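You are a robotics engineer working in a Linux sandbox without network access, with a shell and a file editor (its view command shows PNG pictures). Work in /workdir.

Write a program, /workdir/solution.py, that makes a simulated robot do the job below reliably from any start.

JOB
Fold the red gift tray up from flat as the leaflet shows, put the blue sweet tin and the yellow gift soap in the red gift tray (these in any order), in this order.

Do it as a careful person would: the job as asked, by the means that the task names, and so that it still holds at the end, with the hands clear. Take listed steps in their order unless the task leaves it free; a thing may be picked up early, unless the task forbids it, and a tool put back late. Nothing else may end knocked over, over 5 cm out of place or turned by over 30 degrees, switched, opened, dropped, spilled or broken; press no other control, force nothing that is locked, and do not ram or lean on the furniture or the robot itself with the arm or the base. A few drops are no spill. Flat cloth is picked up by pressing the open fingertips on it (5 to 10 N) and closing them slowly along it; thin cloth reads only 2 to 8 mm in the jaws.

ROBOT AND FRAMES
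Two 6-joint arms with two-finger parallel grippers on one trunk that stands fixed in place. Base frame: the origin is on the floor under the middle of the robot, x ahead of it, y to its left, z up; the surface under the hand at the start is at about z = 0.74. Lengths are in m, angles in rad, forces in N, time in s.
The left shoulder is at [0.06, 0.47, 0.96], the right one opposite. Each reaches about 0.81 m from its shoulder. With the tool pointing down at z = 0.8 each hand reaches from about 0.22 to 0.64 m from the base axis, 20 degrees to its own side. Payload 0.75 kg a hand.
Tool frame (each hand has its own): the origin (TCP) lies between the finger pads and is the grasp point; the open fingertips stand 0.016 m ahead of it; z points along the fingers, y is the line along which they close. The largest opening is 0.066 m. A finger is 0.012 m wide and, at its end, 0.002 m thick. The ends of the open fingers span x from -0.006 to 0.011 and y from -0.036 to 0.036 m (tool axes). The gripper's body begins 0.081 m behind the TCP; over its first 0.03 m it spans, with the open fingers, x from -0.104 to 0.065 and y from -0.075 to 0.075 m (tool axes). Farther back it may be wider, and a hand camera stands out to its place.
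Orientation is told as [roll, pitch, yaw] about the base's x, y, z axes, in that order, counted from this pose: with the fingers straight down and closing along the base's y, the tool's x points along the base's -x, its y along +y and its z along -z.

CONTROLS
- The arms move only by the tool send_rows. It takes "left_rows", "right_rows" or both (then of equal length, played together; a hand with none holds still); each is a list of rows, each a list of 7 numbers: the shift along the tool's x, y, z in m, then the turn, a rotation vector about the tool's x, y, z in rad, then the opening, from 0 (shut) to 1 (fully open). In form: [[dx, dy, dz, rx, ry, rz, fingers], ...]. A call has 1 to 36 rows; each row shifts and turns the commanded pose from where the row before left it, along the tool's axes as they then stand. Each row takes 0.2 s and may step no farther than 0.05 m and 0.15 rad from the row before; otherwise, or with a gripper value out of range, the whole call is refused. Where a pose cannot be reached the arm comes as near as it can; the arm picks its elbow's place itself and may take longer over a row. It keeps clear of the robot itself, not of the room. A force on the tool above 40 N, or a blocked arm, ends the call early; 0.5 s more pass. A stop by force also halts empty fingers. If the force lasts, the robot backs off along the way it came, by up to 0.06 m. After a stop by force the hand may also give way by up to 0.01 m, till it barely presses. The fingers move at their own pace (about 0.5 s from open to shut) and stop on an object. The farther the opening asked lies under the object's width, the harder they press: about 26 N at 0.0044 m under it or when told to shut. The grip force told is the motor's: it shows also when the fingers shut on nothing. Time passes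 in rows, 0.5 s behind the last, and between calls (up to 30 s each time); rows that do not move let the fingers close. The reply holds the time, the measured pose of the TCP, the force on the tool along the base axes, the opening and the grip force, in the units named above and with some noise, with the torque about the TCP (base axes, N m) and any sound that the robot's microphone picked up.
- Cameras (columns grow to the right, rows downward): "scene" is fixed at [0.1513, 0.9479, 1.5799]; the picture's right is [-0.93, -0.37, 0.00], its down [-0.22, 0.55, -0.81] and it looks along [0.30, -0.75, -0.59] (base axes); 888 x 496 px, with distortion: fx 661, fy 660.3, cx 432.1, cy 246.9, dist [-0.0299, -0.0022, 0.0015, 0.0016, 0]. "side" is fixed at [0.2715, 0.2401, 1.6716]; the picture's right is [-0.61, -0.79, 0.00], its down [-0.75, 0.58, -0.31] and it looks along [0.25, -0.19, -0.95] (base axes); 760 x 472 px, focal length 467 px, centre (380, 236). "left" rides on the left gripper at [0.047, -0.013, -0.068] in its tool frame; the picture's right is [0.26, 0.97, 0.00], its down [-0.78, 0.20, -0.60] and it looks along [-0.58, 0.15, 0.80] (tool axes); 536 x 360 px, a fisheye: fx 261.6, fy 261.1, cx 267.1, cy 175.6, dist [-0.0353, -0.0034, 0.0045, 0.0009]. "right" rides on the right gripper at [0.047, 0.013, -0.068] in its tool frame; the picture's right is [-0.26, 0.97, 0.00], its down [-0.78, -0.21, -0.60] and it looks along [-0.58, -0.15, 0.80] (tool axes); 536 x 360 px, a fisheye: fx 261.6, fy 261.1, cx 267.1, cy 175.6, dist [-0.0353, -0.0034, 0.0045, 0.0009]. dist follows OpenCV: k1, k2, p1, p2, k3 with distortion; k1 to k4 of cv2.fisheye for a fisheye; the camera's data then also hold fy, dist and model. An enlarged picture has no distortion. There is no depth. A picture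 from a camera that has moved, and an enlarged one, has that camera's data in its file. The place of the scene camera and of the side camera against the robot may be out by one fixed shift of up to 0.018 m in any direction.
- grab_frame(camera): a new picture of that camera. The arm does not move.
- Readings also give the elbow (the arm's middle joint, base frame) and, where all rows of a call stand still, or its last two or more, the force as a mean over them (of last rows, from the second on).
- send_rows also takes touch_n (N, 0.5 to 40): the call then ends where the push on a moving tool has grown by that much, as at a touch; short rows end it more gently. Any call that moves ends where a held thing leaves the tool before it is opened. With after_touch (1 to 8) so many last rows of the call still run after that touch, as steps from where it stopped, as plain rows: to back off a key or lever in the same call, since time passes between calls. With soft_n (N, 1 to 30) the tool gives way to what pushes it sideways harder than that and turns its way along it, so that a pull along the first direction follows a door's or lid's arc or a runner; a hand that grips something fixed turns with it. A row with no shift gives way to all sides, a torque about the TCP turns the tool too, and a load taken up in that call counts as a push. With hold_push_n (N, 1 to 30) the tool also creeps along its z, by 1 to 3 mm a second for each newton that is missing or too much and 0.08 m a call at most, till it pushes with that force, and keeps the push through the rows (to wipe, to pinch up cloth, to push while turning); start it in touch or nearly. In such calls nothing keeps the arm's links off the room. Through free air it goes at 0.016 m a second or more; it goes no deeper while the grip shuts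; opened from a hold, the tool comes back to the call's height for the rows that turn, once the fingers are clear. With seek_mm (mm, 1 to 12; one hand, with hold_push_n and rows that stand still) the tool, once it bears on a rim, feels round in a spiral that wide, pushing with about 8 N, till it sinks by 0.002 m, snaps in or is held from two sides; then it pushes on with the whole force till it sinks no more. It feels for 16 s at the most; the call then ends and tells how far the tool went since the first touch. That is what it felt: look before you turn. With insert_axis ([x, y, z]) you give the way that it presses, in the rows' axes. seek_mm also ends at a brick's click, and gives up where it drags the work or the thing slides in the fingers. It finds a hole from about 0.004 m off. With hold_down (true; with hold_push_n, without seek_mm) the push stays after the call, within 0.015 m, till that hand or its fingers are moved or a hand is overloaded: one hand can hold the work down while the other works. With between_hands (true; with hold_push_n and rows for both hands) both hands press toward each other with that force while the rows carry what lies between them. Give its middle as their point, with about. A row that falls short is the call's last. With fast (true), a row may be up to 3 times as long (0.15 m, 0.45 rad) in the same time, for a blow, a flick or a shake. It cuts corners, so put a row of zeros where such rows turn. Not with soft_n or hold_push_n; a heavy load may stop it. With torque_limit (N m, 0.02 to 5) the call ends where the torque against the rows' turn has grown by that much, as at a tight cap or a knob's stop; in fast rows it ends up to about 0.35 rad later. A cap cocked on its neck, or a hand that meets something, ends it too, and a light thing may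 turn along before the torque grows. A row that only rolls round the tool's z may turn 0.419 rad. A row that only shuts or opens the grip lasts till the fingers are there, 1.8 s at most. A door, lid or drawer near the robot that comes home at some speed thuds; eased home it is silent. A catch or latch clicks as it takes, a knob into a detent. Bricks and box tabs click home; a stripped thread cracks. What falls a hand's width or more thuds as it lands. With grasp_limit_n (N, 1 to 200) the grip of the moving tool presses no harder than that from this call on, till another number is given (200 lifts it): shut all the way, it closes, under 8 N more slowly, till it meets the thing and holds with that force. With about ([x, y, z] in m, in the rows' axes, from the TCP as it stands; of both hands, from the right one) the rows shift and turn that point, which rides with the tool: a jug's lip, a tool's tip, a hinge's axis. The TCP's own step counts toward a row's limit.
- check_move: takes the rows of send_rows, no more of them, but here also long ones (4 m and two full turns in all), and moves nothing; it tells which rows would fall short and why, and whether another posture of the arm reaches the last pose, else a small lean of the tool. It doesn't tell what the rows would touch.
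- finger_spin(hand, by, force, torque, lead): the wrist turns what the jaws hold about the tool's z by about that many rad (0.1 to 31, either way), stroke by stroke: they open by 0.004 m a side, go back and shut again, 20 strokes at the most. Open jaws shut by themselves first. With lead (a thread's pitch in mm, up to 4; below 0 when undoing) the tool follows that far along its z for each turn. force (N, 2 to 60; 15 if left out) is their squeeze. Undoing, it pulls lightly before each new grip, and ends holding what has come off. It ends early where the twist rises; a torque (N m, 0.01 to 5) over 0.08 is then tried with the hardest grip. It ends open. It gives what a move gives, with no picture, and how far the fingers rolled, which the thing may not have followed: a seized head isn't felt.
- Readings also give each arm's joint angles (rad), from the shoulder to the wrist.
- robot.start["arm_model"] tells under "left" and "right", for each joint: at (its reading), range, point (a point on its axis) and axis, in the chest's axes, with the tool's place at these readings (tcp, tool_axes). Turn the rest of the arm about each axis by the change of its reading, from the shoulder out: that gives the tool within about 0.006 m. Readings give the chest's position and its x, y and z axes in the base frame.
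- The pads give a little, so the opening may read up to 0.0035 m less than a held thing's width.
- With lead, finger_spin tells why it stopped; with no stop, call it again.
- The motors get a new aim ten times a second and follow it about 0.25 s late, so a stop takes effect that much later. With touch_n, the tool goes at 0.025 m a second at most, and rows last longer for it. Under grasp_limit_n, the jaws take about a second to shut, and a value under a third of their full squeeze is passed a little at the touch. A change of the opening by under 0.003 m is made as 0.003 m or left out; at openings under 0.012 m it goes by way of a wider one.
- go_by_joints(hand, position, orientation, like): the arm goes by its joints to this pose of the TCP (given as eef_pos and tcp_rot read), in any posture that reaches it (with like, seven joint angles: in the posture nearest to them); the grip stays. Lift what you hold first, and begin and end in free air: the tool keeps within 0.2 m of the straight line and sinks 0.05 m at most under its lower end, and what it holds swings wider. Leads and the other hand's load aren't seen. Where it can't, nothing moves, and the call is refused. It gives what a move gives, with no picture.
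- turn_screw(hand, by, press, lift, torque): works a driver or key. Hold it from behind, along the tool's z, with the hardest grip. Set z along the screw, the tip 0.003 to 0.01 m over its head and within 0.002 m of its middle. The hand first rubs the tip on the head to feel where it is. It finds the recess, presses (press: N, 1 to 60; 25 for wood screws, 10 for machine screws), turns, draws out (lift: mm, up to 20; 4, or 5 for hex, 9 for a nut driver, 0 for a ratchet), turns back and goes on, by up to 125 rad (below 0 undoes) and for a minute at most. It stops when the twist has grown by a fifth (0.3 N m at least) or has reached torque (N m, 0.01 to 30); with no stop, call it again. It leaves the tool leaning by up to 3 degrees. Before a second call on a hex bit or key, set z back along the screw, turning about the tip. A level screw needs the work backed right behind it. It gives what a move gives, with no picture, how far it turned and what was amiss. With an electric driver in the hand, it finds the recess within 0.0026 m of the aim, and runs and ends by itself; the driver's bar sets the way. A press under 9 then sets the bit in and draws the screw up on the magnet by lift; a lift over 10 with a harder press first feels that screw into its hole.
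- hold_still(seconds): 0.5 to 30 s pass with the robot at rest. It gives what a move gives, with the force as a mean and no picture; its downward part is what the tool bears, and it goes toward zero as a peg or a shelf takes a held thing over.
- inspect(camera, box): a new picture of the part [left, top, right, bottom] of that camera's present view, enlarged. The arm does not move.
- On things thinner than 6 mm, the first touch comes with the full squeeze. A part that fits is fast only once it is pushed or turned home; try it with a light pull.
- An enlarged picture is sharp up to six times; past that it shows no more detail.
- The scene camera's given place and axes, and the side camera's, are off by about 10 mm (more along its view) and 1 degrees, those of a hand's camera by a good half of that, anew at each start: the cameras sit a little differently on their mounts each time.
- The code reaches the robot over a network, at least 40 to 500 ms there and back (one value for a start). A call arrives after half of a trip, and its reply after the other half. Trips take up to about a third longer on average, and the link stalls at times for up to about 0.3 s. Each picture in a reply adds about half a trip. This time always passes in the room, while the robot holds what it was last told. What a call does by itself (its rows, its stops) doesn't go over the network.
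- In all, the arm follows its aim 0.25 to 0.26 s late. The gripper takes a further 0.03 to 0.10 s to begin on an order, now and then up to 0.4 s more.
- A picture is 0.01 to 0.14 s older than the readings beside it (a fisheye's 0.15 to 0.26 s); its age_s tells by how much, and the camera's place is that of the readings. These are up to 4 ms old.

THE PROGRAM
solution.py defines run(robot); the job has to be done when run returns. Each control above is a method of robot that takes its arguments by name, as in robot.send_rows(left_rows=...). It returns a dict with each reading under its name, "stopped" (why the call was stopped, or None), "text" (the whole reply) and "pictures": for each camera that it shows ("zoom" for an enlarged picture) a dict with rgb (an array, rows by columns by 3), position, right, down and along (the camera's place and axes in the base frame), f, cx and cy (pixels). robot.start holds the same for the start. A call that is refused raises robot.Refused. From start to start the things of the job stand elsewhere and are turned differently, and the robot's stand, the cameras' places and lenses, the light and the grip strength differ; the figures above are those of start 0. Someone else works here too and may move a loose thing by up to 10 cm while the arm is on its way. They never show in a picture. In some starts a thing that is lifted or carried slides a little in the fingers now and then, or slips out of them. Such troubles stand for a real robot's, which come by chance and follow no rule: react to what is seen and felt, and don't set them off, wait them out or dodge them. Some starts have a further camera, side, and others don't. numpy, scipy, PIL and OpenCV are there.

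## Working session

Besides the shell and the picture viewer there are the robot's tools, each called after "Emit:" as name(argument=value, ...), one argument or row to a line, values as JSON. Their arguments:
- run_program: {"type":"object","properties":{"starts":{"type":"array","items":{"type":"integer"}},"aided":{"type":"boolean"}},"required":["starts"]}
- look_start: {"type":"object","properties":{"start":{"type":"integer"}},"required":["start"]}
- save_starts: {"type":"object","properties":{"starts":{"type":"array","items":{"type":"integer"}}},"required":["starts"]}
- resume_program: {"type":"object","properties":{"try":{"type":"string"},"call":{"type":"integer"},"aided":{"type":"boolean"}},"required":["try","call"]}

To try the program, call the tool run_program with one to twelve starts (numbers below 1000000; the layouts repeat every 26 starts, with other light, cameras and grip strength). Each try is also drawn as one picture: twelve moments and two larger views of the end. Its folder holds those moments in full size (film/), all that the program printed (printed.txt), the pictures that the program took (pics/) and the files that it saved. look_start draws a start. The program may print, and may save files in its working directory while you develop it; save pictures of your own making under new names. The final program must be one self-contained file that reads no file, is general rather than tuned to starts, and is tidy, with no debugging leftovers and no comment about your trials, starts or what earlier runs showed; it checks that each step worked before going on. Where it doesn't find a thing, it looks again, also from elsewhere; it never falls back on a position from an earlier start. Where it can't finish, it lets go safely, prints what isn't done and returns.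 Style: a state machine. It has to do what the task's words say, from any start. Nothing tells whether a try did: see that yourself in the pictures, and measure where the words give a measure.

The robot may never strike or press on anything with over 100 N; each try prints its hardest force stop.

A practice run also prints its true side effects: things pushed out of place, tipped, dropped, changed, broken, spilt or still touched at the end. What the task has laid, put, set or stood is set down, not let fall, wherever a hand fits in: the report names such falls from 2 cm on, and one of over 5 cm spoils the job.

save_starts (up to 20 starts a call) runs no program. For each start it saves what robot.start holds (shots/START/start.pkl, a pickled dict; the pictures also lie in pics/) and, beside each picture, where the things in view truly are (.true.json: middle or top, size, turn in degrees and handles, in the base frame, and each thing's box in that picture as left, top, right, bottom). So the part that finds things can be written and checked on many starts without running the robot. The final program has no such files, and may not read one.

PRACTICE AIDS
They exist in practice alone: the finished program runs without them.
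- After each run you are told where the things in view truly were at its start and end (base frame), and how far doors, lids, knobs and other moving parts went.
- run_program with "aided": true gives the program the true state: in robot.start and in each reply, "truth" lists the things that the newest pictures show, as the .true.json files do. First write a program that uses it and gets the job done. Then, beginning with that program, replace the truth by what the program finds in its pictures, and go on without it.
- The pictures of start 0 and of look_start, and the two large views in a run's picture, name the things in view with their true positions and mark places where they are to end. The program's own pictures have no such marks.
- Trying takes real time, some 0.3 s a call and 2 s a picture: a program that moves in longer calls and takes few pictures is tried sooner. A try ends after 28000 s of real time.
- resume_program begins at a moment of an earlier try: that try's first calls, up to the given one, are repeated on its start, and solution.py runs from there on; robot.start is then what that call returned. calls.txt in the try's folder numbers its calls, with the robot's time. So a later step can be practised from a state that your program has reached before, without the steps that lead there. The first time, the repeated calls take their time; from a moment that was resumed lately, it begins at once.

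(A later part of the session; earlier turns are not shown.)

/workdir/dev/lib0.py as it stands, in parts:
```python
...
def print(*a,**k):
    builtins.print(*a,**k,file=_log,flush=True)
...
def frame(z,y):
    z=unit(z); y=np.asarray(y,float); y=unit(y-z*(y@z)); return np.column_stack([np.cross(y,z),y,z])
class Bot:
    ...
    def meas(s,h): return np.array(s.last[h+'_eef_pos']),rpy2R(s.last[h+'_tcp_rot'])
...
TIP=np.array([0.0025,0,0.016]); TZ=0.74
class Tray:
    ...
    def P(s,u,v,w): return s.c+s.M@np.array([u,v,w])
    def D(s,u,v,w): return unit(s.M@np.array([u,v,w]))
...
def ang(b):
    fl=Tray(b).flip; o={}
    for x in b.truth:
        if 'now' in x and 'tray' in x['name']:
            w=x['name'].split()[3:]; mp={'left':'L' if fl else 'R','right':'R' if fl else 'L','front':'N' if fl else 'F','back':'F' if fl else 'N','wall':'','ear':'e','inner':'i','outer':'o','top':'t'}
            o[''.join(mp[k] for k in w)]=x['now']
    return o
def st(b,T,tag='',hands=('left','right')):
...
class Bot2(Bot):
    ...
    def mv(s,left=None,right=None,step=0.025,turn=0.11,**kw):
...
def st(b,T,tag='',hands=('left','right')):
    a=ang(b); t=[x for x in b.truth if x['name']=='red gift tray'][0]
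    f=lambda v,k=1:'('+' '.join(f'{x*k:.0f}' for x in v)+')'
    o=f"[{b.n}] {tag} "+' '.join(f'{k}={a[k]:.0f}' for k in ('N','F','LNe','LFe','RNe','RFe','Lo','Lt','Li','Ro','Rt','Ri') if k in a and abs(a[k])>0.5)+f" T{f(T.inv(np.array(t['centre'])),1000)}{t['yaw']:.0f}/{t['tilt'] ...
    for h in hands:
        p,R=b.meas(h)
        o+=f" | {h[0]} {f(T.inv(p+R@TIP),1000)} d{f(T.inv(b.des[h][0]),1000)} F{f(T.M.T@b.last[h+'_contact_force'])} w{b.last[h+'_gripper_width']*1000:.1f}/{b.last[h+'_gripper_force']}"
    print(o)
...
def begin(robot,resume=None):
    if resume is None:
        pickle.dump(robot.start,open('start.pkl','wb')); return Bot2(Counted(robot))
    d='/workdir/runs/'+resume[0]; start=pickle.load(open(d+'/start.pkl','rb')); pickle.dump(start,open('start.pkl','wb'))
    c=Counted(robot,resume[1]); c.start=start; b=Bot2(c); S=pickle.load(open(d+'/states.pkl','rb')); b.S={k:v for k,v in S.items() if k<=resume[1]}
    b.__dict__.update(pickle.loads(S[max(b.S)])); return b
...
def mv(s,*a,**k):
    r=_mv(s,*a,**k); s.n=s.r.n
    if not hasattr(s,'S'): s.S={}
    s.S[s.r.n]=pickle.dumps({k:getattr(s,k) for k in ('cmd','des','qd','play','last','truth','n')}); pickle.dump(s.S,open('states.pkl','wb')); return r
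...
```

Emit:
run_program(
  starts=[4],
  aided=true,
)

```text
start 4: the program ran to its end; ended at 112 s after 55 calls; force stops 0; side effects: gift tray is still touched; picture: runs/016_start4/film.png
truly, at the start (base frame, m): red gift tray middle [0.444, -0.026, 0.741], turned -85.0 degrees; blue sweet tin middle [0.352, 0.346, 0.76], turned 5.0 degrees; red gift tray inside top [0.448, -0.025, 0.742], turned -85.0 degrees; yellow gift soap middle [0.5, -0.3, 0.756], turned 172.0 degrees; red gift tray left inner wall middle [0.427, 0.162, 0.741], turned to 0.0 degrees (shut 90.0, open 0.0); red gift tray left wall top middle [0.429, 0.134, 0.741], turned to 0.0 degrees (shut 90.0, open 0.0); red gift tray left outer wall middle [0.432, 0.106, 0.741], turned to 0.0 degrees (shut 90.0, open 0.0); red gift tray left front ear middle [0.336, 0.1, 0.741], turned to 0.0 degrees (shut 90.0, open 0.0); red gift tray left back ear middle [0.527, 0.118, 0.741], turned to 0.0 degrees (shut 90.0, open 0.0); red gift tray right front ear middle [0.361, -0.169, 0.741], turned to 0.0 degrees (shut 90.0, open 0.0); red gift tray front wall middle [0.347, -0.034, 0.741], turned to 0.0 degrees (shut 90.0, open 0.0); red gift tray right outer wall middle [0.456, -0.157, 0.741], turned to 0.0 degrees (shut 90.0, open 0.0); red gift tray right wall top middle [0.459, -0.185, 0.741], turned to 0.0 degrees (shut 90.0, open 0.0); red gift tray right inner wall middle [0.462, -0.213, 0.741], turned to 0.0 degrees (shut 90.0, open 0.0); red gift tray back wall middle [0.541, -0.017, 0.741], turned to 0.0 degrees (shut 90.0, open 0.0); red gift tray right back ear middle [0.552, -0.151, 0.741], turned to 0.0 degrees (shut 90.0, open 0.0)
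truly, at the end (base frame, m): red gift tray middle [0.447, -0.024, 0.741], turned -84.0 degrees; blue sweet tin middle [0.352, 0.346, 0.76], turned 5.0 degrees; red gift tray inside top [0.451, -0.024, 0.742], turned -84.0 degrees; yellow gift soap middle [0.5, -0.3, 0.756], turned 172.0 degrees; red gift tray back wall middle [0.543, -0.014, 0.741], turned to 0.1 degrees (shut 90.0, open 0.0); red gift tray front wall middle [0.35, -0.034, 0.741], turned to 0.0 degrees (shut 90.0, open 0.0); red gift tray right front ear middle [0.366, -0.168, 0.741], turned to 0.0 degrees (shut 90.0, open 0.0); red gift tray right outer wall middle [0.461, -0.155, 0.741], turned to 0.0 degrees (shut 90.0, open 0.0); red gift tray left outer wall middle [0.433, 0.107, 0.741], turned to 0.1 degrees (shut 90.0, open 0.0); red gift tray left back ear middle [0.527, 0.12, 0.741], turned to 0.1 degrees (shut 90.0, open 0.0); red gift tray right wall top middle [0.464, -0.183, 0.741], turned to -0.0 degrees (shut 90.0, open 0.0); red gift tray right back ear middle [0.556, -0.148, 0.741], turned to 0.0 degrees (shut 90.0, open 0.0); red gift tray left wall top middle [0.43, 0.135, 0.741], turned to -0.0 degrees (shut 90.0, open 0.0); red gift tray right inner wall middle [0.467, -0.211, 0.741], turned to -0.0 degrees (shut 90.0, open 0.0); red gift tray left front ear middle [0.337, 0.1, 0.741], turned to 0.0 degrees (shut 90.0, open 0.0); red gift tray left inner wall middle [0.427, 0.163, 0.741], turned to -0.0 degrees (shut 90.0, open 0.0)
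truly, parts that move: red gift tray left inner wall turns from 90 (shut) to 0 (open) degrees: 0 at the start, 0 to 0 on the way, -0 at the end; red gift tray left wall top turns from 90 (shut) to 0 (open) degrees: 0 at the start, 0 to 0 on the way, -0 at the end; red gift tray left outer wall turns from 90 (shut) to 0 (open) degrees: 0 at the start, 0 to 0.1 on the way, 0.1 at the end; red gift tray left front ear turns from 90 (shut) to 0 (open) degrees: 0 at the start, 0 to 0 on the way, 0 at the end; red gift tray left back ear turns from 90 (shut) to 0 (open) degrees: 0 at the start, 0 to 0.1 on the way, 0.1 at the end; red gift tray right front ear turns from 90 (shut) to 0 (open) degrees: 0 at the start, 0 to 0 on the way, 0 at the end; red gift tray front wall turns from 90 (shut) to 0 (open) degrees: 0 at the start, 0 to 0.1 on the way, 0 at the end; red gift tray right outer wall turns from 90 (shut) to 0 (open) degrees: 0 at the start, 0 to 0 on the way, 0 at the end
```

```bash
cd /workdir; d=$(ls -d runs/*|tail -1); echo $d; cat $d/log.txt
```

```text
runs/016_start4
[3]   T(0 0 1)-85/0 | l (1 52 14) d(0 50 15) F(5 -8 22) w32.2/0.1 | r (-96 -126 304) d(-96 -126 303) F(-3 -3 -2) w65.9/0.0
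TRY 0.12 4
[5] down  T(1 0 1)-85/0 | r (-32 -94 4) d(-30 -95 4) F(-2 -0 7) w65.9/0.1
[6] close  T(1 0 1)-85/0 | r (-29 -98 3) d(-30 -95 4) F(1 -2 8) w48.0/2.5
[8] 0.004  T(1 0 1)-85/0 | r (-30 -102 3) d(-30 -95 8) F(6 1 -7) w41.0/2.5
[9] 0.012  T(1 0 1)-85/0 | r (-32 -97 14) d(-30 -95 16) F(3 2 -4) w24.9/0.1
[10] 0.022  T(1 0 1)-85/0 | r (-31 -96 24) d(-30 -95 26) F(3 3 -5) w3.1/0.0
[11] 0.032  T(1 0 1)-85/0 | r (-29 -95 34) d(-30 -95 36) F(1 2 -5) w0.0/24.3
TRY 0.12 8
[13] down  T(1 0 1)-85/0 | r (-31 -95 4) d(-30 -95 4) F(-2 0 8) w65.7/0.2
[14] close  T(1 0 1)-85/0 | r (-29 -100 3) d(-30 -95 4) F(-2 -4 7) w43.4/3.0
[16] 0.004  T(2 2 1)-84/0 | r (-29 -105 2) d(-30 -95 8) F(5 -2 -5) w30.5/3.7
[17] 0.012  T(2 3 1)-84/0 | r (-33 -99 10) d(-30 -95 16) F(-0 -2 -5) w19.3/0.0
[18] 0.022  T(2 3 1)-84/0 | r (-32 -98 21) d(-30 -95 26) F(-2 -2 -5) w0.0/14.8
[19] 0.032  T(2 3 1)-84/0 | r (-31 -96 32) d(-30 -95 36) F(-2 -2 -6) w0.0/15.0
TRY 0.25 4
[21] down  T(2 3 1)-84/0 | r (-30 -95 8) d(-30 -96 8) F(2 1 8) w65.9/0.0
[22] close  T(2 3 1)-84/0 | r (-31 -95 8) d(-30 -96 8) F(0 -0 4) w51.2/0.0
[24] 0.004  T(2 3 1)-84/0 | r (-31 -98 9) d(-30 -96 12) F(8 5 -5) w37.1/0.1
[25] 0.012  T(2 3 1)-84/0 | r (-31 -99 17) d(-30 -96 20) F(5 3 -5) w20.4/0.1
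[26] 0.022  T(2 3 1)-84/0 | r (-31 -98 26) d(-30 -96 30) F(5 3 -5) w0.0/16.8
[27] 0.032  T(2 3 1)-84/0 | r (-31 -98 38) d(-30 -96 40) F(2 1 -4) w0.0/16.1
TRY 0.06 4
[29] down  T(2 3 1)-84/0 | r (-30 -93 3) d(-30 -95 2) F(2 1 2) w65.9/0.1
[30] close  T(2 3 1)-84/0 | r (-31 -94 2) d(-30 -95 3) F(1 -0 2) w51.7/0.0
[32] 0.004  T(2 3 1)-84/0 | r (-32 -101 2) d(-30 -95 7) F(3 -1 -5) w37.0/1.9
[33] 0.012  T(2 3 1)-84/0 | r (-33 -96 11) d(-30 -95 15) F(5 3 -4) w22.5/0.1
[34] 0.022  T(2 3 1)-84/0 | r (-32 -95 21) d(-30 -95 25) F(1 2 -6) w0.0/11.8
[35] 0.032  T(2 3 1)-84/0 | r (-32 -94 31) d(-30 -95 35) F(-2 -1 -6) w0.0/11.6
[36] open  T(2 3 1)-84/0 | r (-31 -101 41) d(-31 -102 43) F(9 9 -4) w65.8/0.1
[37] low  T(2 3 1)-84/0 | r (-31 -101 8) d(-31 -102 6) F(3 1 4) w65.8/0.0
[38] push  T(2 3 1)-84/0 | r (-31 -68 17) d(-31 -67 18) F(-8 -9 1) w65.8/0.0
[39] back  T(2 3 1)-84/0 | r (-32 -98 22) d(-31 -97 23) F(7 8 -4) w65.8/0.1
[40] push  T(2 3 1)-84/0 | r (-32 -52 29) d(-31 -52 28) F(-9 -9 2) w65.8/0.1
[41] back  T(2 3 1)-84/0 | r (-32 -80 26) d(-31 -82 28) F(9 9 -4) w65.8/0.2
[42] push  T(2 3 1)-84/0 | r (-31 -39 34) d(-31 -37 33) F(-12 -16 4) w65.8/0.1
[43] back  T(2 3 1)-84/0 | r (-33 -66 25) d(-31 -67 28) F(9 9 -5) w65.8/0.0
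[44] push  T(2 3 1)-84/0 | r (-32 -38 33) d(-31 -37 33) F(-10 -12 1) w65.8/0.1
[46] back  T(2 3 1)-84/0 | r (-32 -67 25) d(-31 -67 28) F(10 10 -4) w65.8/0.1
[47] push  T(2 3 1)-84/0 | r (-32 -25 31) d(-31 -22 33) F(-10 -12 0) w65.8/0.0
[48] back  T(2 3 1)-84/0 | r (-32 -51 26) d(-31 -52 28) F(10 11 -4) w65.8/0.0
[49] push  T(2 3 1)-84/0 | r (-31 -10 30) d(-31 -7 33) F(-11 -13 1) w65.8/0.0
[50] back  T(2 3 1)-84/0 | r (-32 -52 25) d(-31 -52 28) F(10 11 -5) w65.8/0.0
[51] push  T(2 3 1)-84/0 | r (-32 -2 23) d(-31 -2 23) F(-9 -11 2) w65.8/0.2
[52] back  T(2 3 1)-84/0 | r (-33 -52 25) d(-31 -52 28) F(9 10 -4) w65.8/0.0
[52] wait  T(2 3 1)-84/0 | r (-33 -52 27) d(-31 -52 28) F(4 4 -4) w65.8/0.1
[52] wait  T(2 3 1)-84/0 | r (-32 -52 29) d(-31 -52 28) F(3 3 -3) w65.8/0.1
[52] wait  T(2 3 1)-84/0 | r (-32 -52 31) d(-31 -52 28) F(2 2 -2) w65.8/0.0
```

```bash
cd /workdir; ls; ls dev runs; cat dev/lib0.py
```

```text
dev
pics
runs
shots
solution.py
start0
dev:
e1.py
e2.py
e3.py
e3a.py
e4.py
e5.py
fitk.py
fitk2.py
grid.py
lib0.py
mont.py
t1.py

runs:
003_start4
004_start4
005_start4
006_start4
007_start4
008_start4
009_start4
010_start4
011_start4
012_start4
013_start4
014_start4
015_start4
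016_start4
import numpy as np, cv2, pickle, time
from scipy.spatial.transform import Rotation as Rot
from PIL import Image
np.set_printoptions(precision=4, suppress=True, linewidth=200)
_log=open('log.txt','w') if __name__!='lib0' else None
import builtins
def print(*a,**k):
    builtins.print(*a,**k,file=_log,flush=True)
STD=('time_s','left_eef','right_eef','left_tcp','right_tcp','left_contact','right_contact','left_torque','right_torque','left_gripper','right_gripper','left_joint ','right_joint ','left_elbow','right_elbow','left joints allow','right joints allow','chest ','left_mean','right_mean')
def extra(r): return [l for l in r['text'].split('\n') if not l.startswith(STD)]
R0=np.diag([-1.,1.,-1.])
def rpy2R(r): return Rot.from_euler('xyz',r).as_matrix()@R0
def R2rpy(R): return Rot.from_matrix(R@R0).as_euler('xyz')
def rv(v): return Rot.from_rotvec(v).as_matrix()
def logR(R): return Rot.from_matrix(R).as_rotvec()
def unit(v): v=np.asarray(v,float); return v/np.linalg.norm(v)
def frame(z,y):
    z=unit(z); y=np.asarray(y,float); y=unit(y-z*(y@z)); return np.column_stack([np.cross(y,z),y,z])
class Bot:
    def __init__(s,robot):
        s.r=robot; s.last=robot.start; s.cmd={}; s.n=0; s.truth=robot.start.get('truth')
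        s.K={h:Kin(robot.start,h) for h in ('left','right')}; s.jlog=[]
        for h in ('left','right'):
            s.cmd[h]=[*s.meas(h),min(1,s.last[h+'_gripper_width']/0.066)]
    def meas(s,h): return np.array(s.last[h+'_eef_pos']),rpy2R(s.last[h+'_tcp_rot'])
    def q(s,h): return np.array(s.last[h+'_joint angles'])[[0,1,3,4,5,6]]
    def rows(s,h,wps,ns):
        p,R,g=s.cmd[h]; out=[]
        for (p1,R1,g1),n in zip(wps,ns):
            p1=np.asarray(p1,float); w=logR(R.T@R1)/n; d=(p1-p)/n; g0=g
            for i in range(n):
                out.append([*(R.T@d),*w,g0+(g1-g0)*(i+1)/n]); R=R@rv(w)
            p,g=p1,g1
        return [[float(x) for x in r] for r in out],[p,R,g]
    def go(s,left=None,right=None,step=0.03,turn=0.12,**kw):
        W={h:w for h,w in (('left',left),('right',right)) if w is not None}
        W={h:(w if isinstance(w,list) else [w]) for h,w in W.items()}
        K=len(next(iter(W.values()))); ns=[1]*K
        for h,w in W.items():
            p,R,g=s.cmd[h]
            for k,(p1,R1,g1) in enumerate(w):
                ns[k]=max(ns[k],int(np.ceil(np.linalg.norm(np.array(p1)-p)/step-1e-6)),int(np.ceil(np.linalg.norm(logR(R.T@R1))/turn-1e-6))); p,R=np.array(p1),R1
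        rows={}
        for h,w in W.items():
            q=s.q(h)
            for p1,R1,_ in w:
                q,e=s.K[h].ik(p1,R1,q)
                if e>1e-3: print('   IK FAIL',h,q,e)
        for h,w in W.items(): rows[h],s.cmd[h]=s.rows(h,w,ns)
        for i in range(0,sum(ns),36):
            s.last=s.r.send_rows(**{h+'_rows':r[i:i+36] for h,r in rows.items()},**kw); s.n+=1
            if s.last.get('truth'): s.truth=s.last['truth']
            if extra(s.last): print('   EXTRA',extra(s.last))
            if s.last['stopped']: print('STOPPED',s.last['stopped']); break
        for h in s.cmd: s.jlog.append((h,s.n,s.K[h].ik(*s.cmd[h][:2],s.q(h))[0],s.q(h),s.last[h+'_contact_force'],s.last[h+'_torque']))
        pickle.dump(s.jlog,open('jlog.pkl','wb'))
        return s.last
    def show(s,tag=''):
        o=f"[{s.n}] {tag} t={s.last['time_s']}"
        for h in ('left','right'):
            p,R=s.meas(h)
            o+=f"\n    {h[0]} p={p} err={(p-s.cmd[h][0])*1000} rerr={np.degrees(logR(R@s.cmd[h][1].T)).round(1)} F={s.last[h+'_contact_force']} w={s.last[h+'_gripper_width']}"
        print(o)
class Kin:
    def __init__(s,start,h):
        m=start['arm_model'][h]; k=[0,1,3,4,5,6]; s.k=k
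        s.at=np.array(m['at'])[k]; s.rng=np.array(m['range'])[k]; c=np.array(start['chest position'])
        s.pt=np.array(m['point'])[k]+c; s.ax=np.array([unit(a) for a in np.array(m['axis'])[k]])
        s.p=np.array(m['tcp'])+c; U,_,V=np.linalg.svd(np.array(m['tool_axes']).T); s.R=U@V
    def fk(s,q,full=False):
        R=np.eye(3); t=np.zeros(3); P=[];A=[]
        for i in range(6):
            P.append(R@s.pt[i]+t); A.append(R@s.ax[i])
            Ri=cv2.Rodrigues(s.ax[i]*(q[i]-s.at[i]))[0]; t=R@(s.pt[i]-Ri@s.pt[i])+t; R=R@Ri
        p=R@s.p+t; R=R@s.R
        return (p,R,np.array(P),np.array(A)) if full else (p,R)
    def jac(s,q):
        p,R,P,A=s.fk(q,True); return np.vstack([np.cross(A,p-P).T,A.T])
    def ik(s,p,R,q=None,it=60):
        q=s.at.copy() if q is None else np.array(q,float)
        for _ in range(it):
            p0,Rc,P,A=s.fk(q,True); e=np.r_[p-p0,0.3*cv2.Rodrigues(R@Rc.T)[0].ravel()]
            if np.linalg.norm(e)<1e-4: break
            J=np.vstack([np.cross(A,p0-P).T,0.3*A.T]); dq=J.T@np.linalg.solve(J@J.T+1e-4*np.eye(6),e)
            q=np.clip(q+dq*min(1,0.4/np.abs(dq).max()),s.rng[:,0],s.rng[:,1])
        return q,np.linalg.norm(e)
def proj(P,X):
    d=np.atleast_2d(X)-P['position']; c=np.stack([d@P['right'],d@P['down'],d@P['along']],-1); x=c[:,0]/c[:,2]; y=c[:,1]/c[:,2]
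    m=P.get('model')
    if m=='fisheye':
        r=np.hypot(c[:,0],c[:,1]); th=np.arctan2(r,c[:,2]); k=P['dist']; t=th*(1+k[0]*th**2+k[1]*th**4+k[2]*th**6+k[3]*th**8); x=c[:,0]/r*t; y=c[:,1]/r*t
    elif m=='radial':
        k1,k2,p1,p2,k3=P['dist']; r2=x*x+y*y; f=1+k1*r2+k2*r2**2+k3*r2**3; x,y=x*f+2*p1*x*y+p2*(r2+2*x*x),y*f+p1*(r2+2*y*y)+2*p2*x*y
    return np.stack([P['cx']+P['f']*x,P['cy']+P.get('fy',P['f'])*y],-1)
def zoom(b,cam,X,half,name=None):
    P=b.r.start['pictures'][cam]; u,v=proj(P,X)[0]; w=half*P['f']/np.linalg.norm(X-P['position']); H,W=P['rgb'].shape[:2]; h=w*H/W
    u=np.clip(u,w,W-w); v=np.clip(v,h,H-h)
    r=b.r.inspect(camera=cam,box=[int(u-w),int(v-h),int(u+w),int(v+h)]); Z=r['pictures']['zoom']
    if r.get('truth'): b.truth=r['truth']
    if name: Image.fromarray(Z['rgb']).save(name+'.png'); pickle.dump((Z,{k:v for k,v in b.last.items() if k!='pictures'}),open(name+'.pkl','wb'))
    return Z
def by_joints(b,h,p,R,like=None):
    kw={} if like is None else dict(like=[float(x) for x in np.insert(like,2,0)])
    b.last=b.r.go_by_joints(hand=h,position=[float(x) for x in p],orientation=[float(x) for x in R2rpy(R)],**kw); b.n+=1
    b.cmd[h]=[np.array(p,float),R,b.cmd[h][2]]
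TIP=np.array([0.0025,0,0.016]); TZ=0.74
class Tray:
    def __init__(s,b):
        t=[x for x in b.truth if x['name']=='red gift tray'][0]; s.c=np.array([*t['centre'][:2],TZ]); a=np.radians(t['yaw']); u=np.array([np.cos(a),np.sin(a),0])
        s.flip=u[1]<0
        if s.flip: u=-u
        s.u=u; s.v=np.array([u[1],-u[0],0]); s.M=np.column_stack([s.u,s.v,[0,0,1]])
    def P(s,u,v,w): return s.c+s.M@np.array([u,v,w])
    def D(s,u,v,w): return unit(s.M@np.array([u,v,w]))
    def inv(s,X): return s.M.T@(X-s.c)
def tippose(X,R,g,tip=TIP): return (X-R@tip,R,g)
def ang(b):
    fl=Tray(b).flip; o={}
    for x in b.truth:
        if 'now' in x and 'tray' in x['name']:
            w=x['name'].split()[3:]; mp={'left':'L' if fl else 'R','right':'R' if fl else 'L','front':'N' if fl else 'F','back':'F' if fl else 'N','wall':'','ear':'e','inner':'i','outer':'o','top':'t'}
            o[''.join(mp[k] for k in w)]=x['now']
    return o
def st(b,T,tag='',hands=('left','right')):
    a=ang(b); t=[x for x in b.truth if x['name']=='red gift tray'][0]
    o=f"[{b.n}] {tag} "+' '.join(f'{k}={a[k]:.0f}' for k in ('N','F','LNe','LFe','RNe','RFe','Lo','Lt','Li','Ro','Rt','Ri') if k in a and abs(a[k])>0.5)+f" tray={(T.inv(np.array(t['centre']))*1000).round(0)} {t['yaw']} {t['tilt']}"
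    for h in hands:
        p,R=b.meas(h); pc,Rc,_=b.cmd[h]
        o+=f" | {h[0]} {(T.inv(p+R@TIP)*1000).round(1)} c{(T.inv(pc+Rc@TIP)*1000).round(0)} F{(T.M.T@b.last[h+'_contact_force']).round(0)}"
    for k in b.last:
        if 'sound' in k or 'heard' in k: o+=f' {k}:{b.last[k]}'
    print(o)
KJ=np.array([100,200,300,40,60,20.]); DEAD=np.array([3,17,8,5,5,4])*1e-3; BIAS=np.array([-1,-7,0,-3,-1,0])*1e-3
class Bot2(Bot):
    """waypoints are (tip position, R, opening, force[, tip offset]) ; des holds the wanted pose"""
    def __init__(s,robot):
        super().__init__(robot)
        s.des={h:[s.cmd[h][0]+s.cmd[h][1]@TIP,s.cmd[h][1],s.cmd[h][2],np.zeros(3)] for h in s.cmd}
        s.qd={h:s.K[h].ik(*s.cmd[h][:2],s.q(h))[0] for h in s.cmd}; s.play={h:np.zeros(6) for h in s.cmd}
    def mv(s,left=None,right=None,step=0.025,turn=0.11,**kw):
        W={h:(w if isinstance(w,list) else [w]) for h,w in (('left',left),('right',right)) if w is not None}
        W={h:[(np.array(x[0],float),x[1],x[2],np.array(x[3] if len(x)>3 else (0,0,0),float)) for x in w] for h,w in W.items()}
        K=len(next(iter(W.values()))); ns=[1]*K
        for h,w in W.items():
            p,R,g,F=s.des[h]
            for k,(p1,R1,g1,F1) in enumerate(w):
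                ns[k]=max(ns[k],int(np.ceil(max(np.linalg.norm(p1-p)/step,np.linalg.norm(logR(R.T@R1))/turn,np.linalg.norm(F1-F)/6)-1e-6))); p,R,F=p1,R1,F1
        out={}
        for h,w in W.items():
            out[h]=[]
            for (p1,R1,g1,F1),n in zip(w,ns):
                p,R,g,F=s.des[h]; wv=logR(R.T@R1)
                for i in range(1,n+1):
                    t=i/n; Rt=R@rv(wv*t); X=p+(p1-p)*t; Ft=F+(F1-F)*t
                    q,e=s.K[h].ik(X-Rt@TIP,Rt,s.qd[h])
                    if e>1e-3: print('   IK FAIL',h,q,e)
                    s.play[h]=np.clip(s.play[h]+(q-s.qd[h])/0.003,-1,1); s.qd[h]=q
                    qc=q+s.K[h].jac(q).T@np.r_[Ft,np.cross(Rt@TIP,Ft)]/KJ+DEAD*s.play[h]+BIAS
                    out[h].append((*s.K[h].fk(qc),g1))
                s.des[h]=[p1,R1,g1,F1]
        return s.go(**out,step=0.049,turn=0.149,**kw)
def st(b,T,tag='',hands=('left','right')):
    a=ang(b); t=[x for x in b.truth if x['name']=='red gift tray'][0]
    f=lambda v,k=1:'('+' '.join(f'{x*k:.0f}' for x in v)+')'
    o=f"[{b.n}] {tag} "+' '.join(f'{k}={a[k]:.0f}' for k in ('N','F','LNe','LFe','RNe','RFe','Lo','Lt','Li','Ro','Rt','Ri') if k in a and abs(a[k])>0.5)+f" T{f(T.inv(np.array(t['centre'])),1000)}{t['yaw']:.0f}/{t['tilt']}"
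    for h in hands:
        p,R=b.meas(h)
        o+=f" | {h[0]} {f(T.inv(p+R@TIP),1000)} d{f(T.inv(b.des[h][0]),1000)} F{f(T.M.T@b.last[h+'_contact_force'])} w{b.last[h+'_gripper_width']*1000:.1f}/{b.last[h+'_gripper_force']}"
    print(o)
import os
class Counted:
    def __init__(s,r,n=0): s._r=r; s.n=n; s.start=r.start; s.Refused=r.Refused
    def __getattr__(s,k):
        def f(**kw):
            s.n+=1; return getattr(s._r,k)(**kw)
        return f
def begin(robot,resume=None):
    if resume is None:
        pickle.dump(robot.start,open('start.pkl','wb')); return Bot2(Counted(robot))
    d='/workdir/runs/'+resume[0]; start=pickle.load(open(d+'/start.pkl','rb')); pickle.dump(start,open('start.pkl','wb'))
    c=Counted(robot,resume[1]); c.start=start; b=Bot2(c); S=pickle.load(open(d+'/states.pkl','rb')); b.S={k:v for k,v in S.items() if k<=resume[1]}
    b.__dict__.update(pickle.loads(S[max(b.S)])); return b
_mv=Bot2.mv
def mv(s,*a,**k):
    r=_mv(s,*a,**k); s.n=s.r.n
    if not hasattr(s,'S'): s.S={}
    s.S[s.r.n]=pickle.dumps({k:getattr(s,k) for k in ('cmd','des','qd','play','last','truth','n')}); pickle.dump(s.S,open('states.pkl','wb')); return r
Bot2.mv=mv
def wait(b,t):
    b.last=b.r.hold_still(seconds=t); b.truth=b.last['truth']
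```

```bash
cd /workdir; cat dev/e4.py; echo ------; cat dev/e5.py; echo; cat dev/mont.py; ls runs/016_start4 runs/016_start4/pics
```

```text
def run(robot):
    b=Bot(robot); T=Tray(b)
    RL=frame(T.D(-0.6,0.0,-1),T.D(0,1,0))
    RR=frame(T.D(0.6,0,-1),T.D(0,1,0))
    b.go(left=tippose(T.P(0.16,0,0.1),RL,0),right=tippose(T.P(-0.16,0,0.1),RR,0)); st(b,T)
    q0={h:b.K[h].ik(*b.cmd[h][:2],b.q(h))[0] for h in b.cmd}
    def jgo(dq,**kw):
        b.go(**{h:[(*b.K[h].fk(q0[h]+dq),0)]*3 for h in b.cmd},**kw)
    for j in range(6):
        for a in (0.02,0.04,0.06,0.04,0.02,0,-0.02,-0.04,-0.06,-0.04,-0.02,0):
            jgo(np.eye(6)[j]*a)
    b.go(left=tippose(T.P(0.25,-0.05,0.03),RL,0),right=tippose(T.P(-0.2,-0.12,0.03),RR,0)); st(b,T)
    b.go(left=tippose(T.P(0.25,-0.05,0.005),RL,0),right=tippose(T.P(-0.2,-0.12,-0.005),RR,0),step=0.005); st(b,T)
    q0={h:b.q(h) for h in b.cmd}
    Kj=np.array([100,200,300,40,60,20.])
    for F in ([0,0,-5],[0,0,-10],[0,0,-15],[0,0,-20],[0,0,-25],[8,0,-25],[0,8,-25],[-8,0,-25],[0,-8,-25],[0,0,-25],[0,0,-15],[0,0,-5]):
        b.go(**{h:[(*b.K[h].fk(q0[h]+b.K[h].jac(q0[h])[:3].T@np.array(F)/Kj),0)]*3 for h in b.cmd},step=0.005); st(b,T,F)
------
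def run(robot):
    b=begin(robot); T=Tray(b)
    RL=frame(T.D(-0.7,0.0,-1),T.D(0,1,0))
    U=-0.03; r=('right',)
    b.mv(left=(T.P(U+0.03,0.05,0.05),RL,0.5))
    b.mv(left=(T.P(U+0.03,0.05,0.015),RL,0.5,(0,0,-2)),step=0.006)
    b.mv(left=(T.P(U+0.03,0.05,0.015),RL,0.5,(0,0,-20))); st(b,T)
    for lean,L in ((0.12,4),(0.12,8),(0.25,4),(0.06,4)):
        print('TRY',lean,L)
        RR=frame(T.D(0,lean,-1),T.D(0,-1,0)); off=-RR[:,1]*0.033
        b.mv(right=(T.P(U,-0.128,0.03)+off,RR,1))
        b.mv(right=(T.P(U,-0.128,0.0)+off,RR,1,(0,0,-1)),step=0.006); st(b,T,'down',r)
        z0=b.meas('right')[0][2]+(RR@TIP)[2]-off[2]-TZ
        b.mv(right=[(T.P(U,-0.128,z0)+off,RR,0,(0,0,-1))]*3,grasp_limit_n=L); st(b,T,'close',r)
        zoom(b,'scene',T.P(U,-0.12,0.0),0.04)
        for z in (0.004,0.012,0.022,0.032):
            b.mv(right=(T.P(U,-0.128,z0+z)+off,RR,0),step=0.004); st(b,T,z,r)
        if ang(b)['N']>20: break
    RR=frame(T.D(0.2,0.1,-1),T.D(0,-1,0)); off=-RR[:,1]*0.033
    b.mv(right=(T.P(U,-0.135,0.04)+off,RR,1),grasp_limit_n=200); st(b,T,'open',r)
    b.mv(right=(T.P(U,-0.135,0.003)+off,RR,1),step=0.008); st(b,T,'low',r)
    for v,w,t in ((-0.10,0.015,0),(-0.085,0.025,0),(-0.07,0.03,0),(-0.07,0.03,10),(-0.055,0.03,0),(-0.04,0.03,0),(-0.035,0.02,0)):
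        b.mv(right=(T.P(U,v,w)+off,RR,1),step=0.008); st(b,T,'push',r)
        if t: wait(b,t)
        b.mv(right=[(T.P(U,v-0.02,max(w,0.03) if v>-0.09 else w)+off,RR,1),(T.P(U,min(v-0.03,-0.085),min(w+0.005,0.025))+off,RR,1)],step=0.012); st(b,T,'back',r)
    for i in range(3): wait(b,10); st(b,T,'wait',r)

import sys
from PIL import Image
def mont(files,cols=2,out='/workdir/pics/a.png',w=None):
    ims=[Image.open(f).convert('RGB') for f in files]
    if w: ims=[m.resize((w,int(m.size[1]*w/m.size[0])),Image.LANCZOS) for m in ims]
    W=max(m.size[0] for m in ims); H=max(m.size[1] for m in ims); r=(len(ims)+cols-1)//cols
    M=Image.new('RGB',(W*cols,H*r))
    for i,m in enumerate(ims): M.paste(m,(W*(i%cols),H*(i//cols)))
    M.save(out)
if __name__=='__main__': mont(sys.argv[3:],int(sys.argv[1]),w=int(sys.argv[2]) or None)
runs/016_start4:
calls.txt
film
film.png
jlog.pkl
log.txt
pics
printed.txt
solution.py
start.pkl
states.pkl

runs/016_start4/pics:
000_left.json
000_left.png
000_right.json
000_right.png
000_scene.json
000_scene.png
000_side.json
000_side.png
009_zoom.json
009_zoom.png
019_zoom.json
019_zoom.png
029_zoom.json
029_zoom.png
038_zoom.json
038_zoom.png
```

```bash
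cd /workdir; python dev/mont.py 2 700 runs/016_start4/pics/0*_zoom.png; cat runs/016_start4/log.txt | cut -c1-200 | head -60
```

```text
[3]   T(0 0 1)-85/0 | l (1 52 14) d(0 50 15) F(5 -8 22) w32.2/0.1 | r (-96 -126 304) d(-96 -126 303) F(-3 -3 -2) w65.9/0.0
TRY 0.12 4
[5] down  T(1 0 1)-85/0 | r (-32 -94 4) d(-30 -95 4) F(-2 -0 7) w65.9/0.1
[6] close  T(1 0 1)-85/0 | r (-29 -98 3) d(-30 -95 4) F(1 -2 8) w48.0/2.5
[8] 0.004  T(1 0 1)-85/0 | r (-30 -102 3) d(-30 -95 8) F(6 1 -7) w41.0/2.5
[9] 0.012  T(1 0 1)-85/0 | r (-32 -97 14) d(-30 -95 16) F(3 2 -4) w24.9/0.1
[10] 0.022  T(1 0 1)-85/0 | r (-31 -96 24) d(-30 -95 26) F(3 3 -5) w3.1/0.0
[11] 0.032  T(1 0 1)-85/0 | r (-29 -95 34) d(-30 -95 36) F(1 2 -5) w0.0/24.3
TRY 0.12 8
[13] down  T(1 0 1)-85/0 | r (-31 -95 4) d(-30 -95 4) F(-2 0 8) w65.7/0.2
[14] close  T(1 0 1)-85/0 | r (-29 -100 3) d(-30 -95 4) F(-2 -4 7) w43.4/3.0
[16] 0.004  T(2 2 1)-84/0 | r (-29 -105 2) d(-30 -95 8) F(5 -2 -5) w30.5/3.7
[17] 0.012  T(2 3 1)-84/0 | r (-33 -99 10) d(-30 -95 16) F(-0 -2 -5) w19.3/0.0
[18] 0.022  T(2 3 1)-84/0 | r (-32 -98 21) d(-30 -95 26) F(-2 -2 -5) w0.0/14.8
[19] 0.032  T(2 3 1)-84/0 | r (-31 -96 32) d(-30 -95 36) F(-2 -2 -6) w0.0/15.0
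TRY 0.25 4
[21] down  T(2 3 1)-84/0 | r (-30 -95 8) d(-30 -96 8) F(2 1 8) w65.9/0.0
[22] close  T(2 3 1)-84/0 | r (-31 -95 8) d(-30 -96 8) F(0 -0 4) w51.2/0.0
[24] 0.004  T(2 3 1)-84/0 | r (-31 -98 9) d(-30 -96 12) F(8 5 -5) w37.1/0.1
[25] 0.012  T(2 3 1)-84/0 | r (-31 -99 17) d(-30 -96 20) F(5 3 -5) w20.4/0.1
[26] 0.022  T(2 3 1)-84/0 | r (-31 -98 26) d(-30 -96 30) F(5 3 -5) w0.0/16.8
[27] 0.032  T(2 3 1)-84/0 | r (-31 -98 38) d(-30 -96 40) F(2 1 -4) w0.0/16.1
TRY 0.06 4
[29] down  T(2 3 1)-84/0 | r (-30 -93 3) d(-30 -95 2) F(2 1 2) w65.9/0.1
[30] close  T(2 3 1)-84/0 | r (-31 -94 2) d(-30 -95 3) F(1 -0 2) w51.7/0.0
[32] 0.004  T(2 3 1)-84/0 | r (-32 -101 2) d(-30 -95 7) F(3 -1 -5) w37.0/1.9
[33] 0.012  T(2 3 1)-84/0 | r (-33 -96 11) d(-30 -95 15) F(5 3 -4) w22.5/0.1
[34] 0.022  T(2 3 1)-84/0 | r (-32 -95 21) d(-30 -95 25) F(1 2 -6) w0.0/11.8
[35] 0.032  T(2 3 1)-84/0 | r (-32 -94 31) d(-30 -95 35) F(-2 -1 -6) w0.0/11.6
[36] open  T(2 3 1)-84/0 | r (-31 -101 41) d(-31 -102 43) F(9 9 -4) w65.8/0.1
[37] low  T(2 3 1)-84/0 | r (-31 -101 8) d(-31 -102 6) F(3 1 4) w65.8/0.0
[38] push  T(2 3 1)-84/0 | r (-31 -68 17) d(-31 -67 18) F(-8 -9 1) w65.8/0.0
[39] back  T(2 3 1)-84/0 | r (-32 -98 22) d(-31 -97 23) F(7 8 -4) w65.8/0.1
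[40] push  T(2 3 1)-84/0 | r (-32 -52 29) d(-31 -52 28) F(-9 -9 2) w65.8/0.1
[41] back  T(2 3 1)-84/0 | r (-32 -80 26) d(-31 -82 28) F(9 9 -4) w65.8/0.2
[42] push  T(2 3 1)-84/0 | r (-31 -39 34) d(-31 -37 33) F(-12 -16 4) w65.8/0.1
[43] back  T(2 3 1)-84/0 | r (-33 -66 25) d(-31 -67 28) F(9 9 -5) w65.8/0.0
[44] push  T(2 3 1)-84/0 | r (-32 -38 33) d(-31 -37 33) F(-10 -12 1) w65.8/0.1
[46] back  T(2 3 1)-84/0 | r (-32 -67 25) d(-31 -67 28) F(10 10 -4) w65.8/0.1
[47] push  T(2 3 1)-84/0 | r (-32 -25 31) d(-31 -22 33) F(-10 -12 0) w65.8/0.0
[48] back  T(2 3 1)-84/0 | r (-32 -51 26) d(-31 -52 28) F(10 11 -4) w65.8/0.0
[49] push  T(2 3 1)-84/0 | r (-31 -10 30) d(-31 -7 33) F(-11 -13 1) w65.8/0.0
[50] back  T(2 3 1)-84/0 | r (-32 -52 25) d(-31 -52 28) F(10 11 -5) w65.8/0.0
[51] push  T(2 3 1)-84/0 | r (-32 -2 23) d(-31 -2 23) F(-9 -11 2) w65.8/0.2
[52] back  T(2 3 1)-84/0 | r (-33 -52 25) d(-31 -52 28) F(9 10 -4) w65.8/0.0
[52] wait  T(2 3 1)-84/0 | r (-33 -52 27) d(-31 -52 28) F(4 4 -4) w65.8/0.1
[52] wait  T(2 3 1)-84/0 | r (-32 -52 29) d(-31 -52 28) F(3 3 -3) w65.8/0.1
[52] wait  T(2 3 1)-84/0 | r (-32 -52 31) d(-31 -52 28) F(2 2 -2) w65.8/0.0
```

View /workdir/pics/a.png

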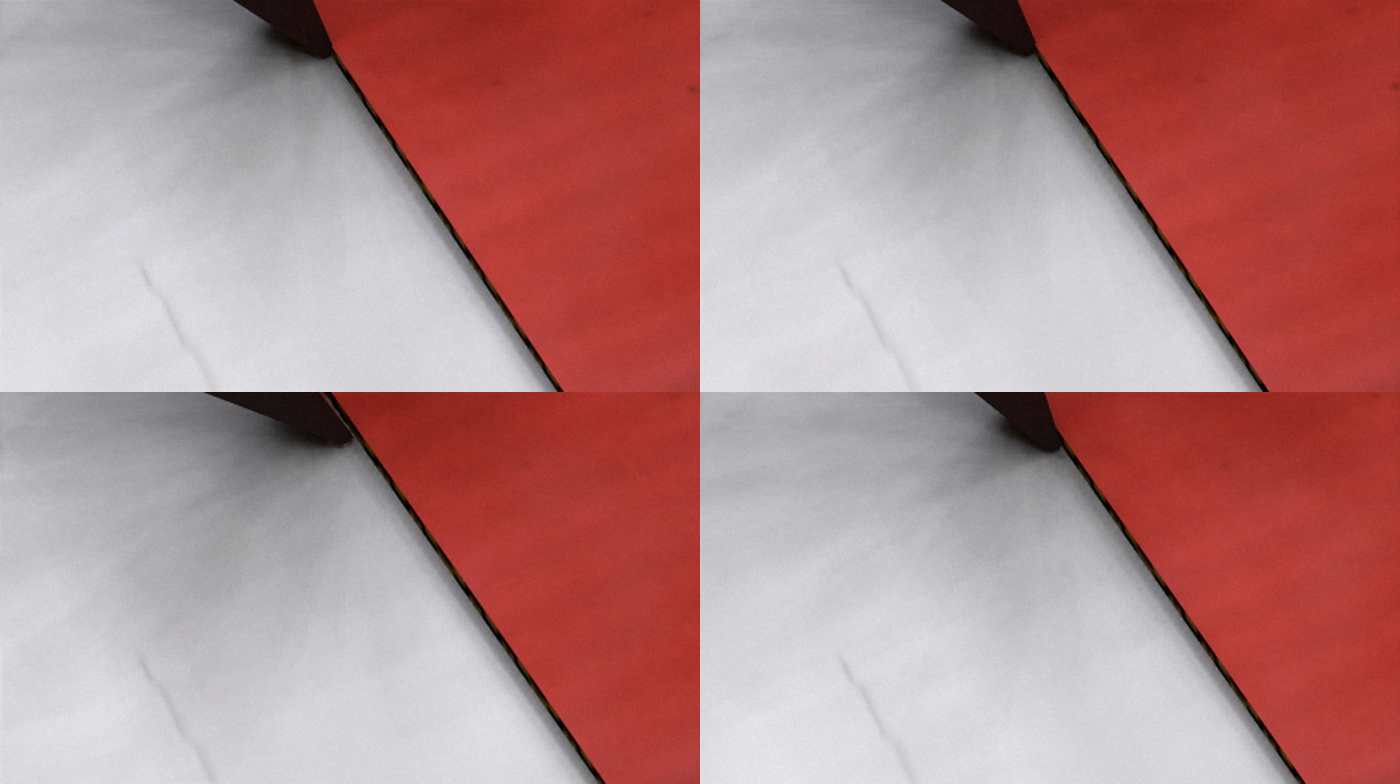

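View /workdir/start0/pics/000_scene.png

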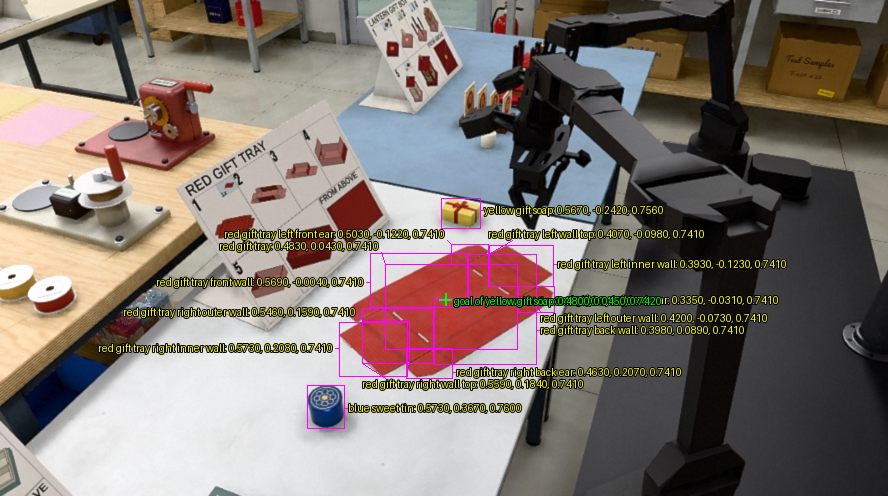

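```bash
cd /workdir/dev; python -c "import mujoco" 2>&1 | tail -1; cat > e6.py <<'EOF'
def lift(b,T,h,edge,out,lean,N,path,ul=0.0,ysign=1,dn=3,tag=''):
    """edge: point (u,v) on the free edge; out: outward direction (u,v)"""
    o=T.D(*out,0); E=T.P(*edge,0); zz=np.array([0,0,1.]); side=np.cross(zz,o)
    R=frame(-o*lean+side*ul-zz,o*ysign); off=-R[:,1]*ysign*0.033; r=(h,)
    M=lambda *w,**k:b.mv(**{h:list(w)},**k)
    M((E+o*0.012+zz*0.03+off,R,1))
    M((E+o*0.012+zz*0.0+off,R,1,-zz*dn),step=0.008); st(b,T,'down',r)
    z0=(b.meas(h)[0]+R@TIP-off)[2]-TZ
    M((E+zz*z0+off,R,1,-zz*dn),(E+zz*z0+off,R,1,-zz*dn-o*N),step=0.004); st(b,T,'push',r)
    p,Rm=b.meas(h); X=p+Rm@TIP; b.des[h][0]=X.copy()
    for dv,dz,stp in path:
        M((X-o*dv+zz*dz,R,1,-o*N),step=stp); st(b,T,f'lift{dz}',r)
    M((b.des[h][0]+o*0.02,R,1),(b.des[h][0]+o*0.03+zz*0.04,R,1)); st(b,T,'off',r)
def run(robot):
    b=begin(robot); T=Tray(b)
    RL=frame(T.D(-0.7,0.0,-1),T.D(0,1,0))
    U=-0.03
    b.mv(left=(T.P(U+0.03,0.05,0.05),RL,0.5))
    b.mv(left=(T.P(U+0.03,0.05,0.015),RL,0.5,(0,0,-2)),step=0.006)
    b.mv(left=(T.P(U+0.03,0.05,0.015),RL,0.5,(0,0,-22))); st(b,T)
    for lean,N in ((0.05,8),(0.12,12),(0.0,12)):
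        print('TRY N',lean,N)
        lift(b,T,'right',(U,-0.123),(0,-1),lean,N,[(0.004,0.02,0.04),(0.012,0.03,0.04)])
        if ang(b)['N']>2: break
    for lean,N in ((0.05,5),(0.12,8),(0.0,12)):
        print('TRY R',lean,N)
        lift(b,T,'right',(-0.214,0.0),(-1,0),lean,N,[(0.002,0.02,0.04),(0.008,0.04,0.04)],ysign=-1)
        if ang(b)['Ro']>2: break
EOF
cat lib0.py e6.py > ../solution.py
```

```text
(no output)
```

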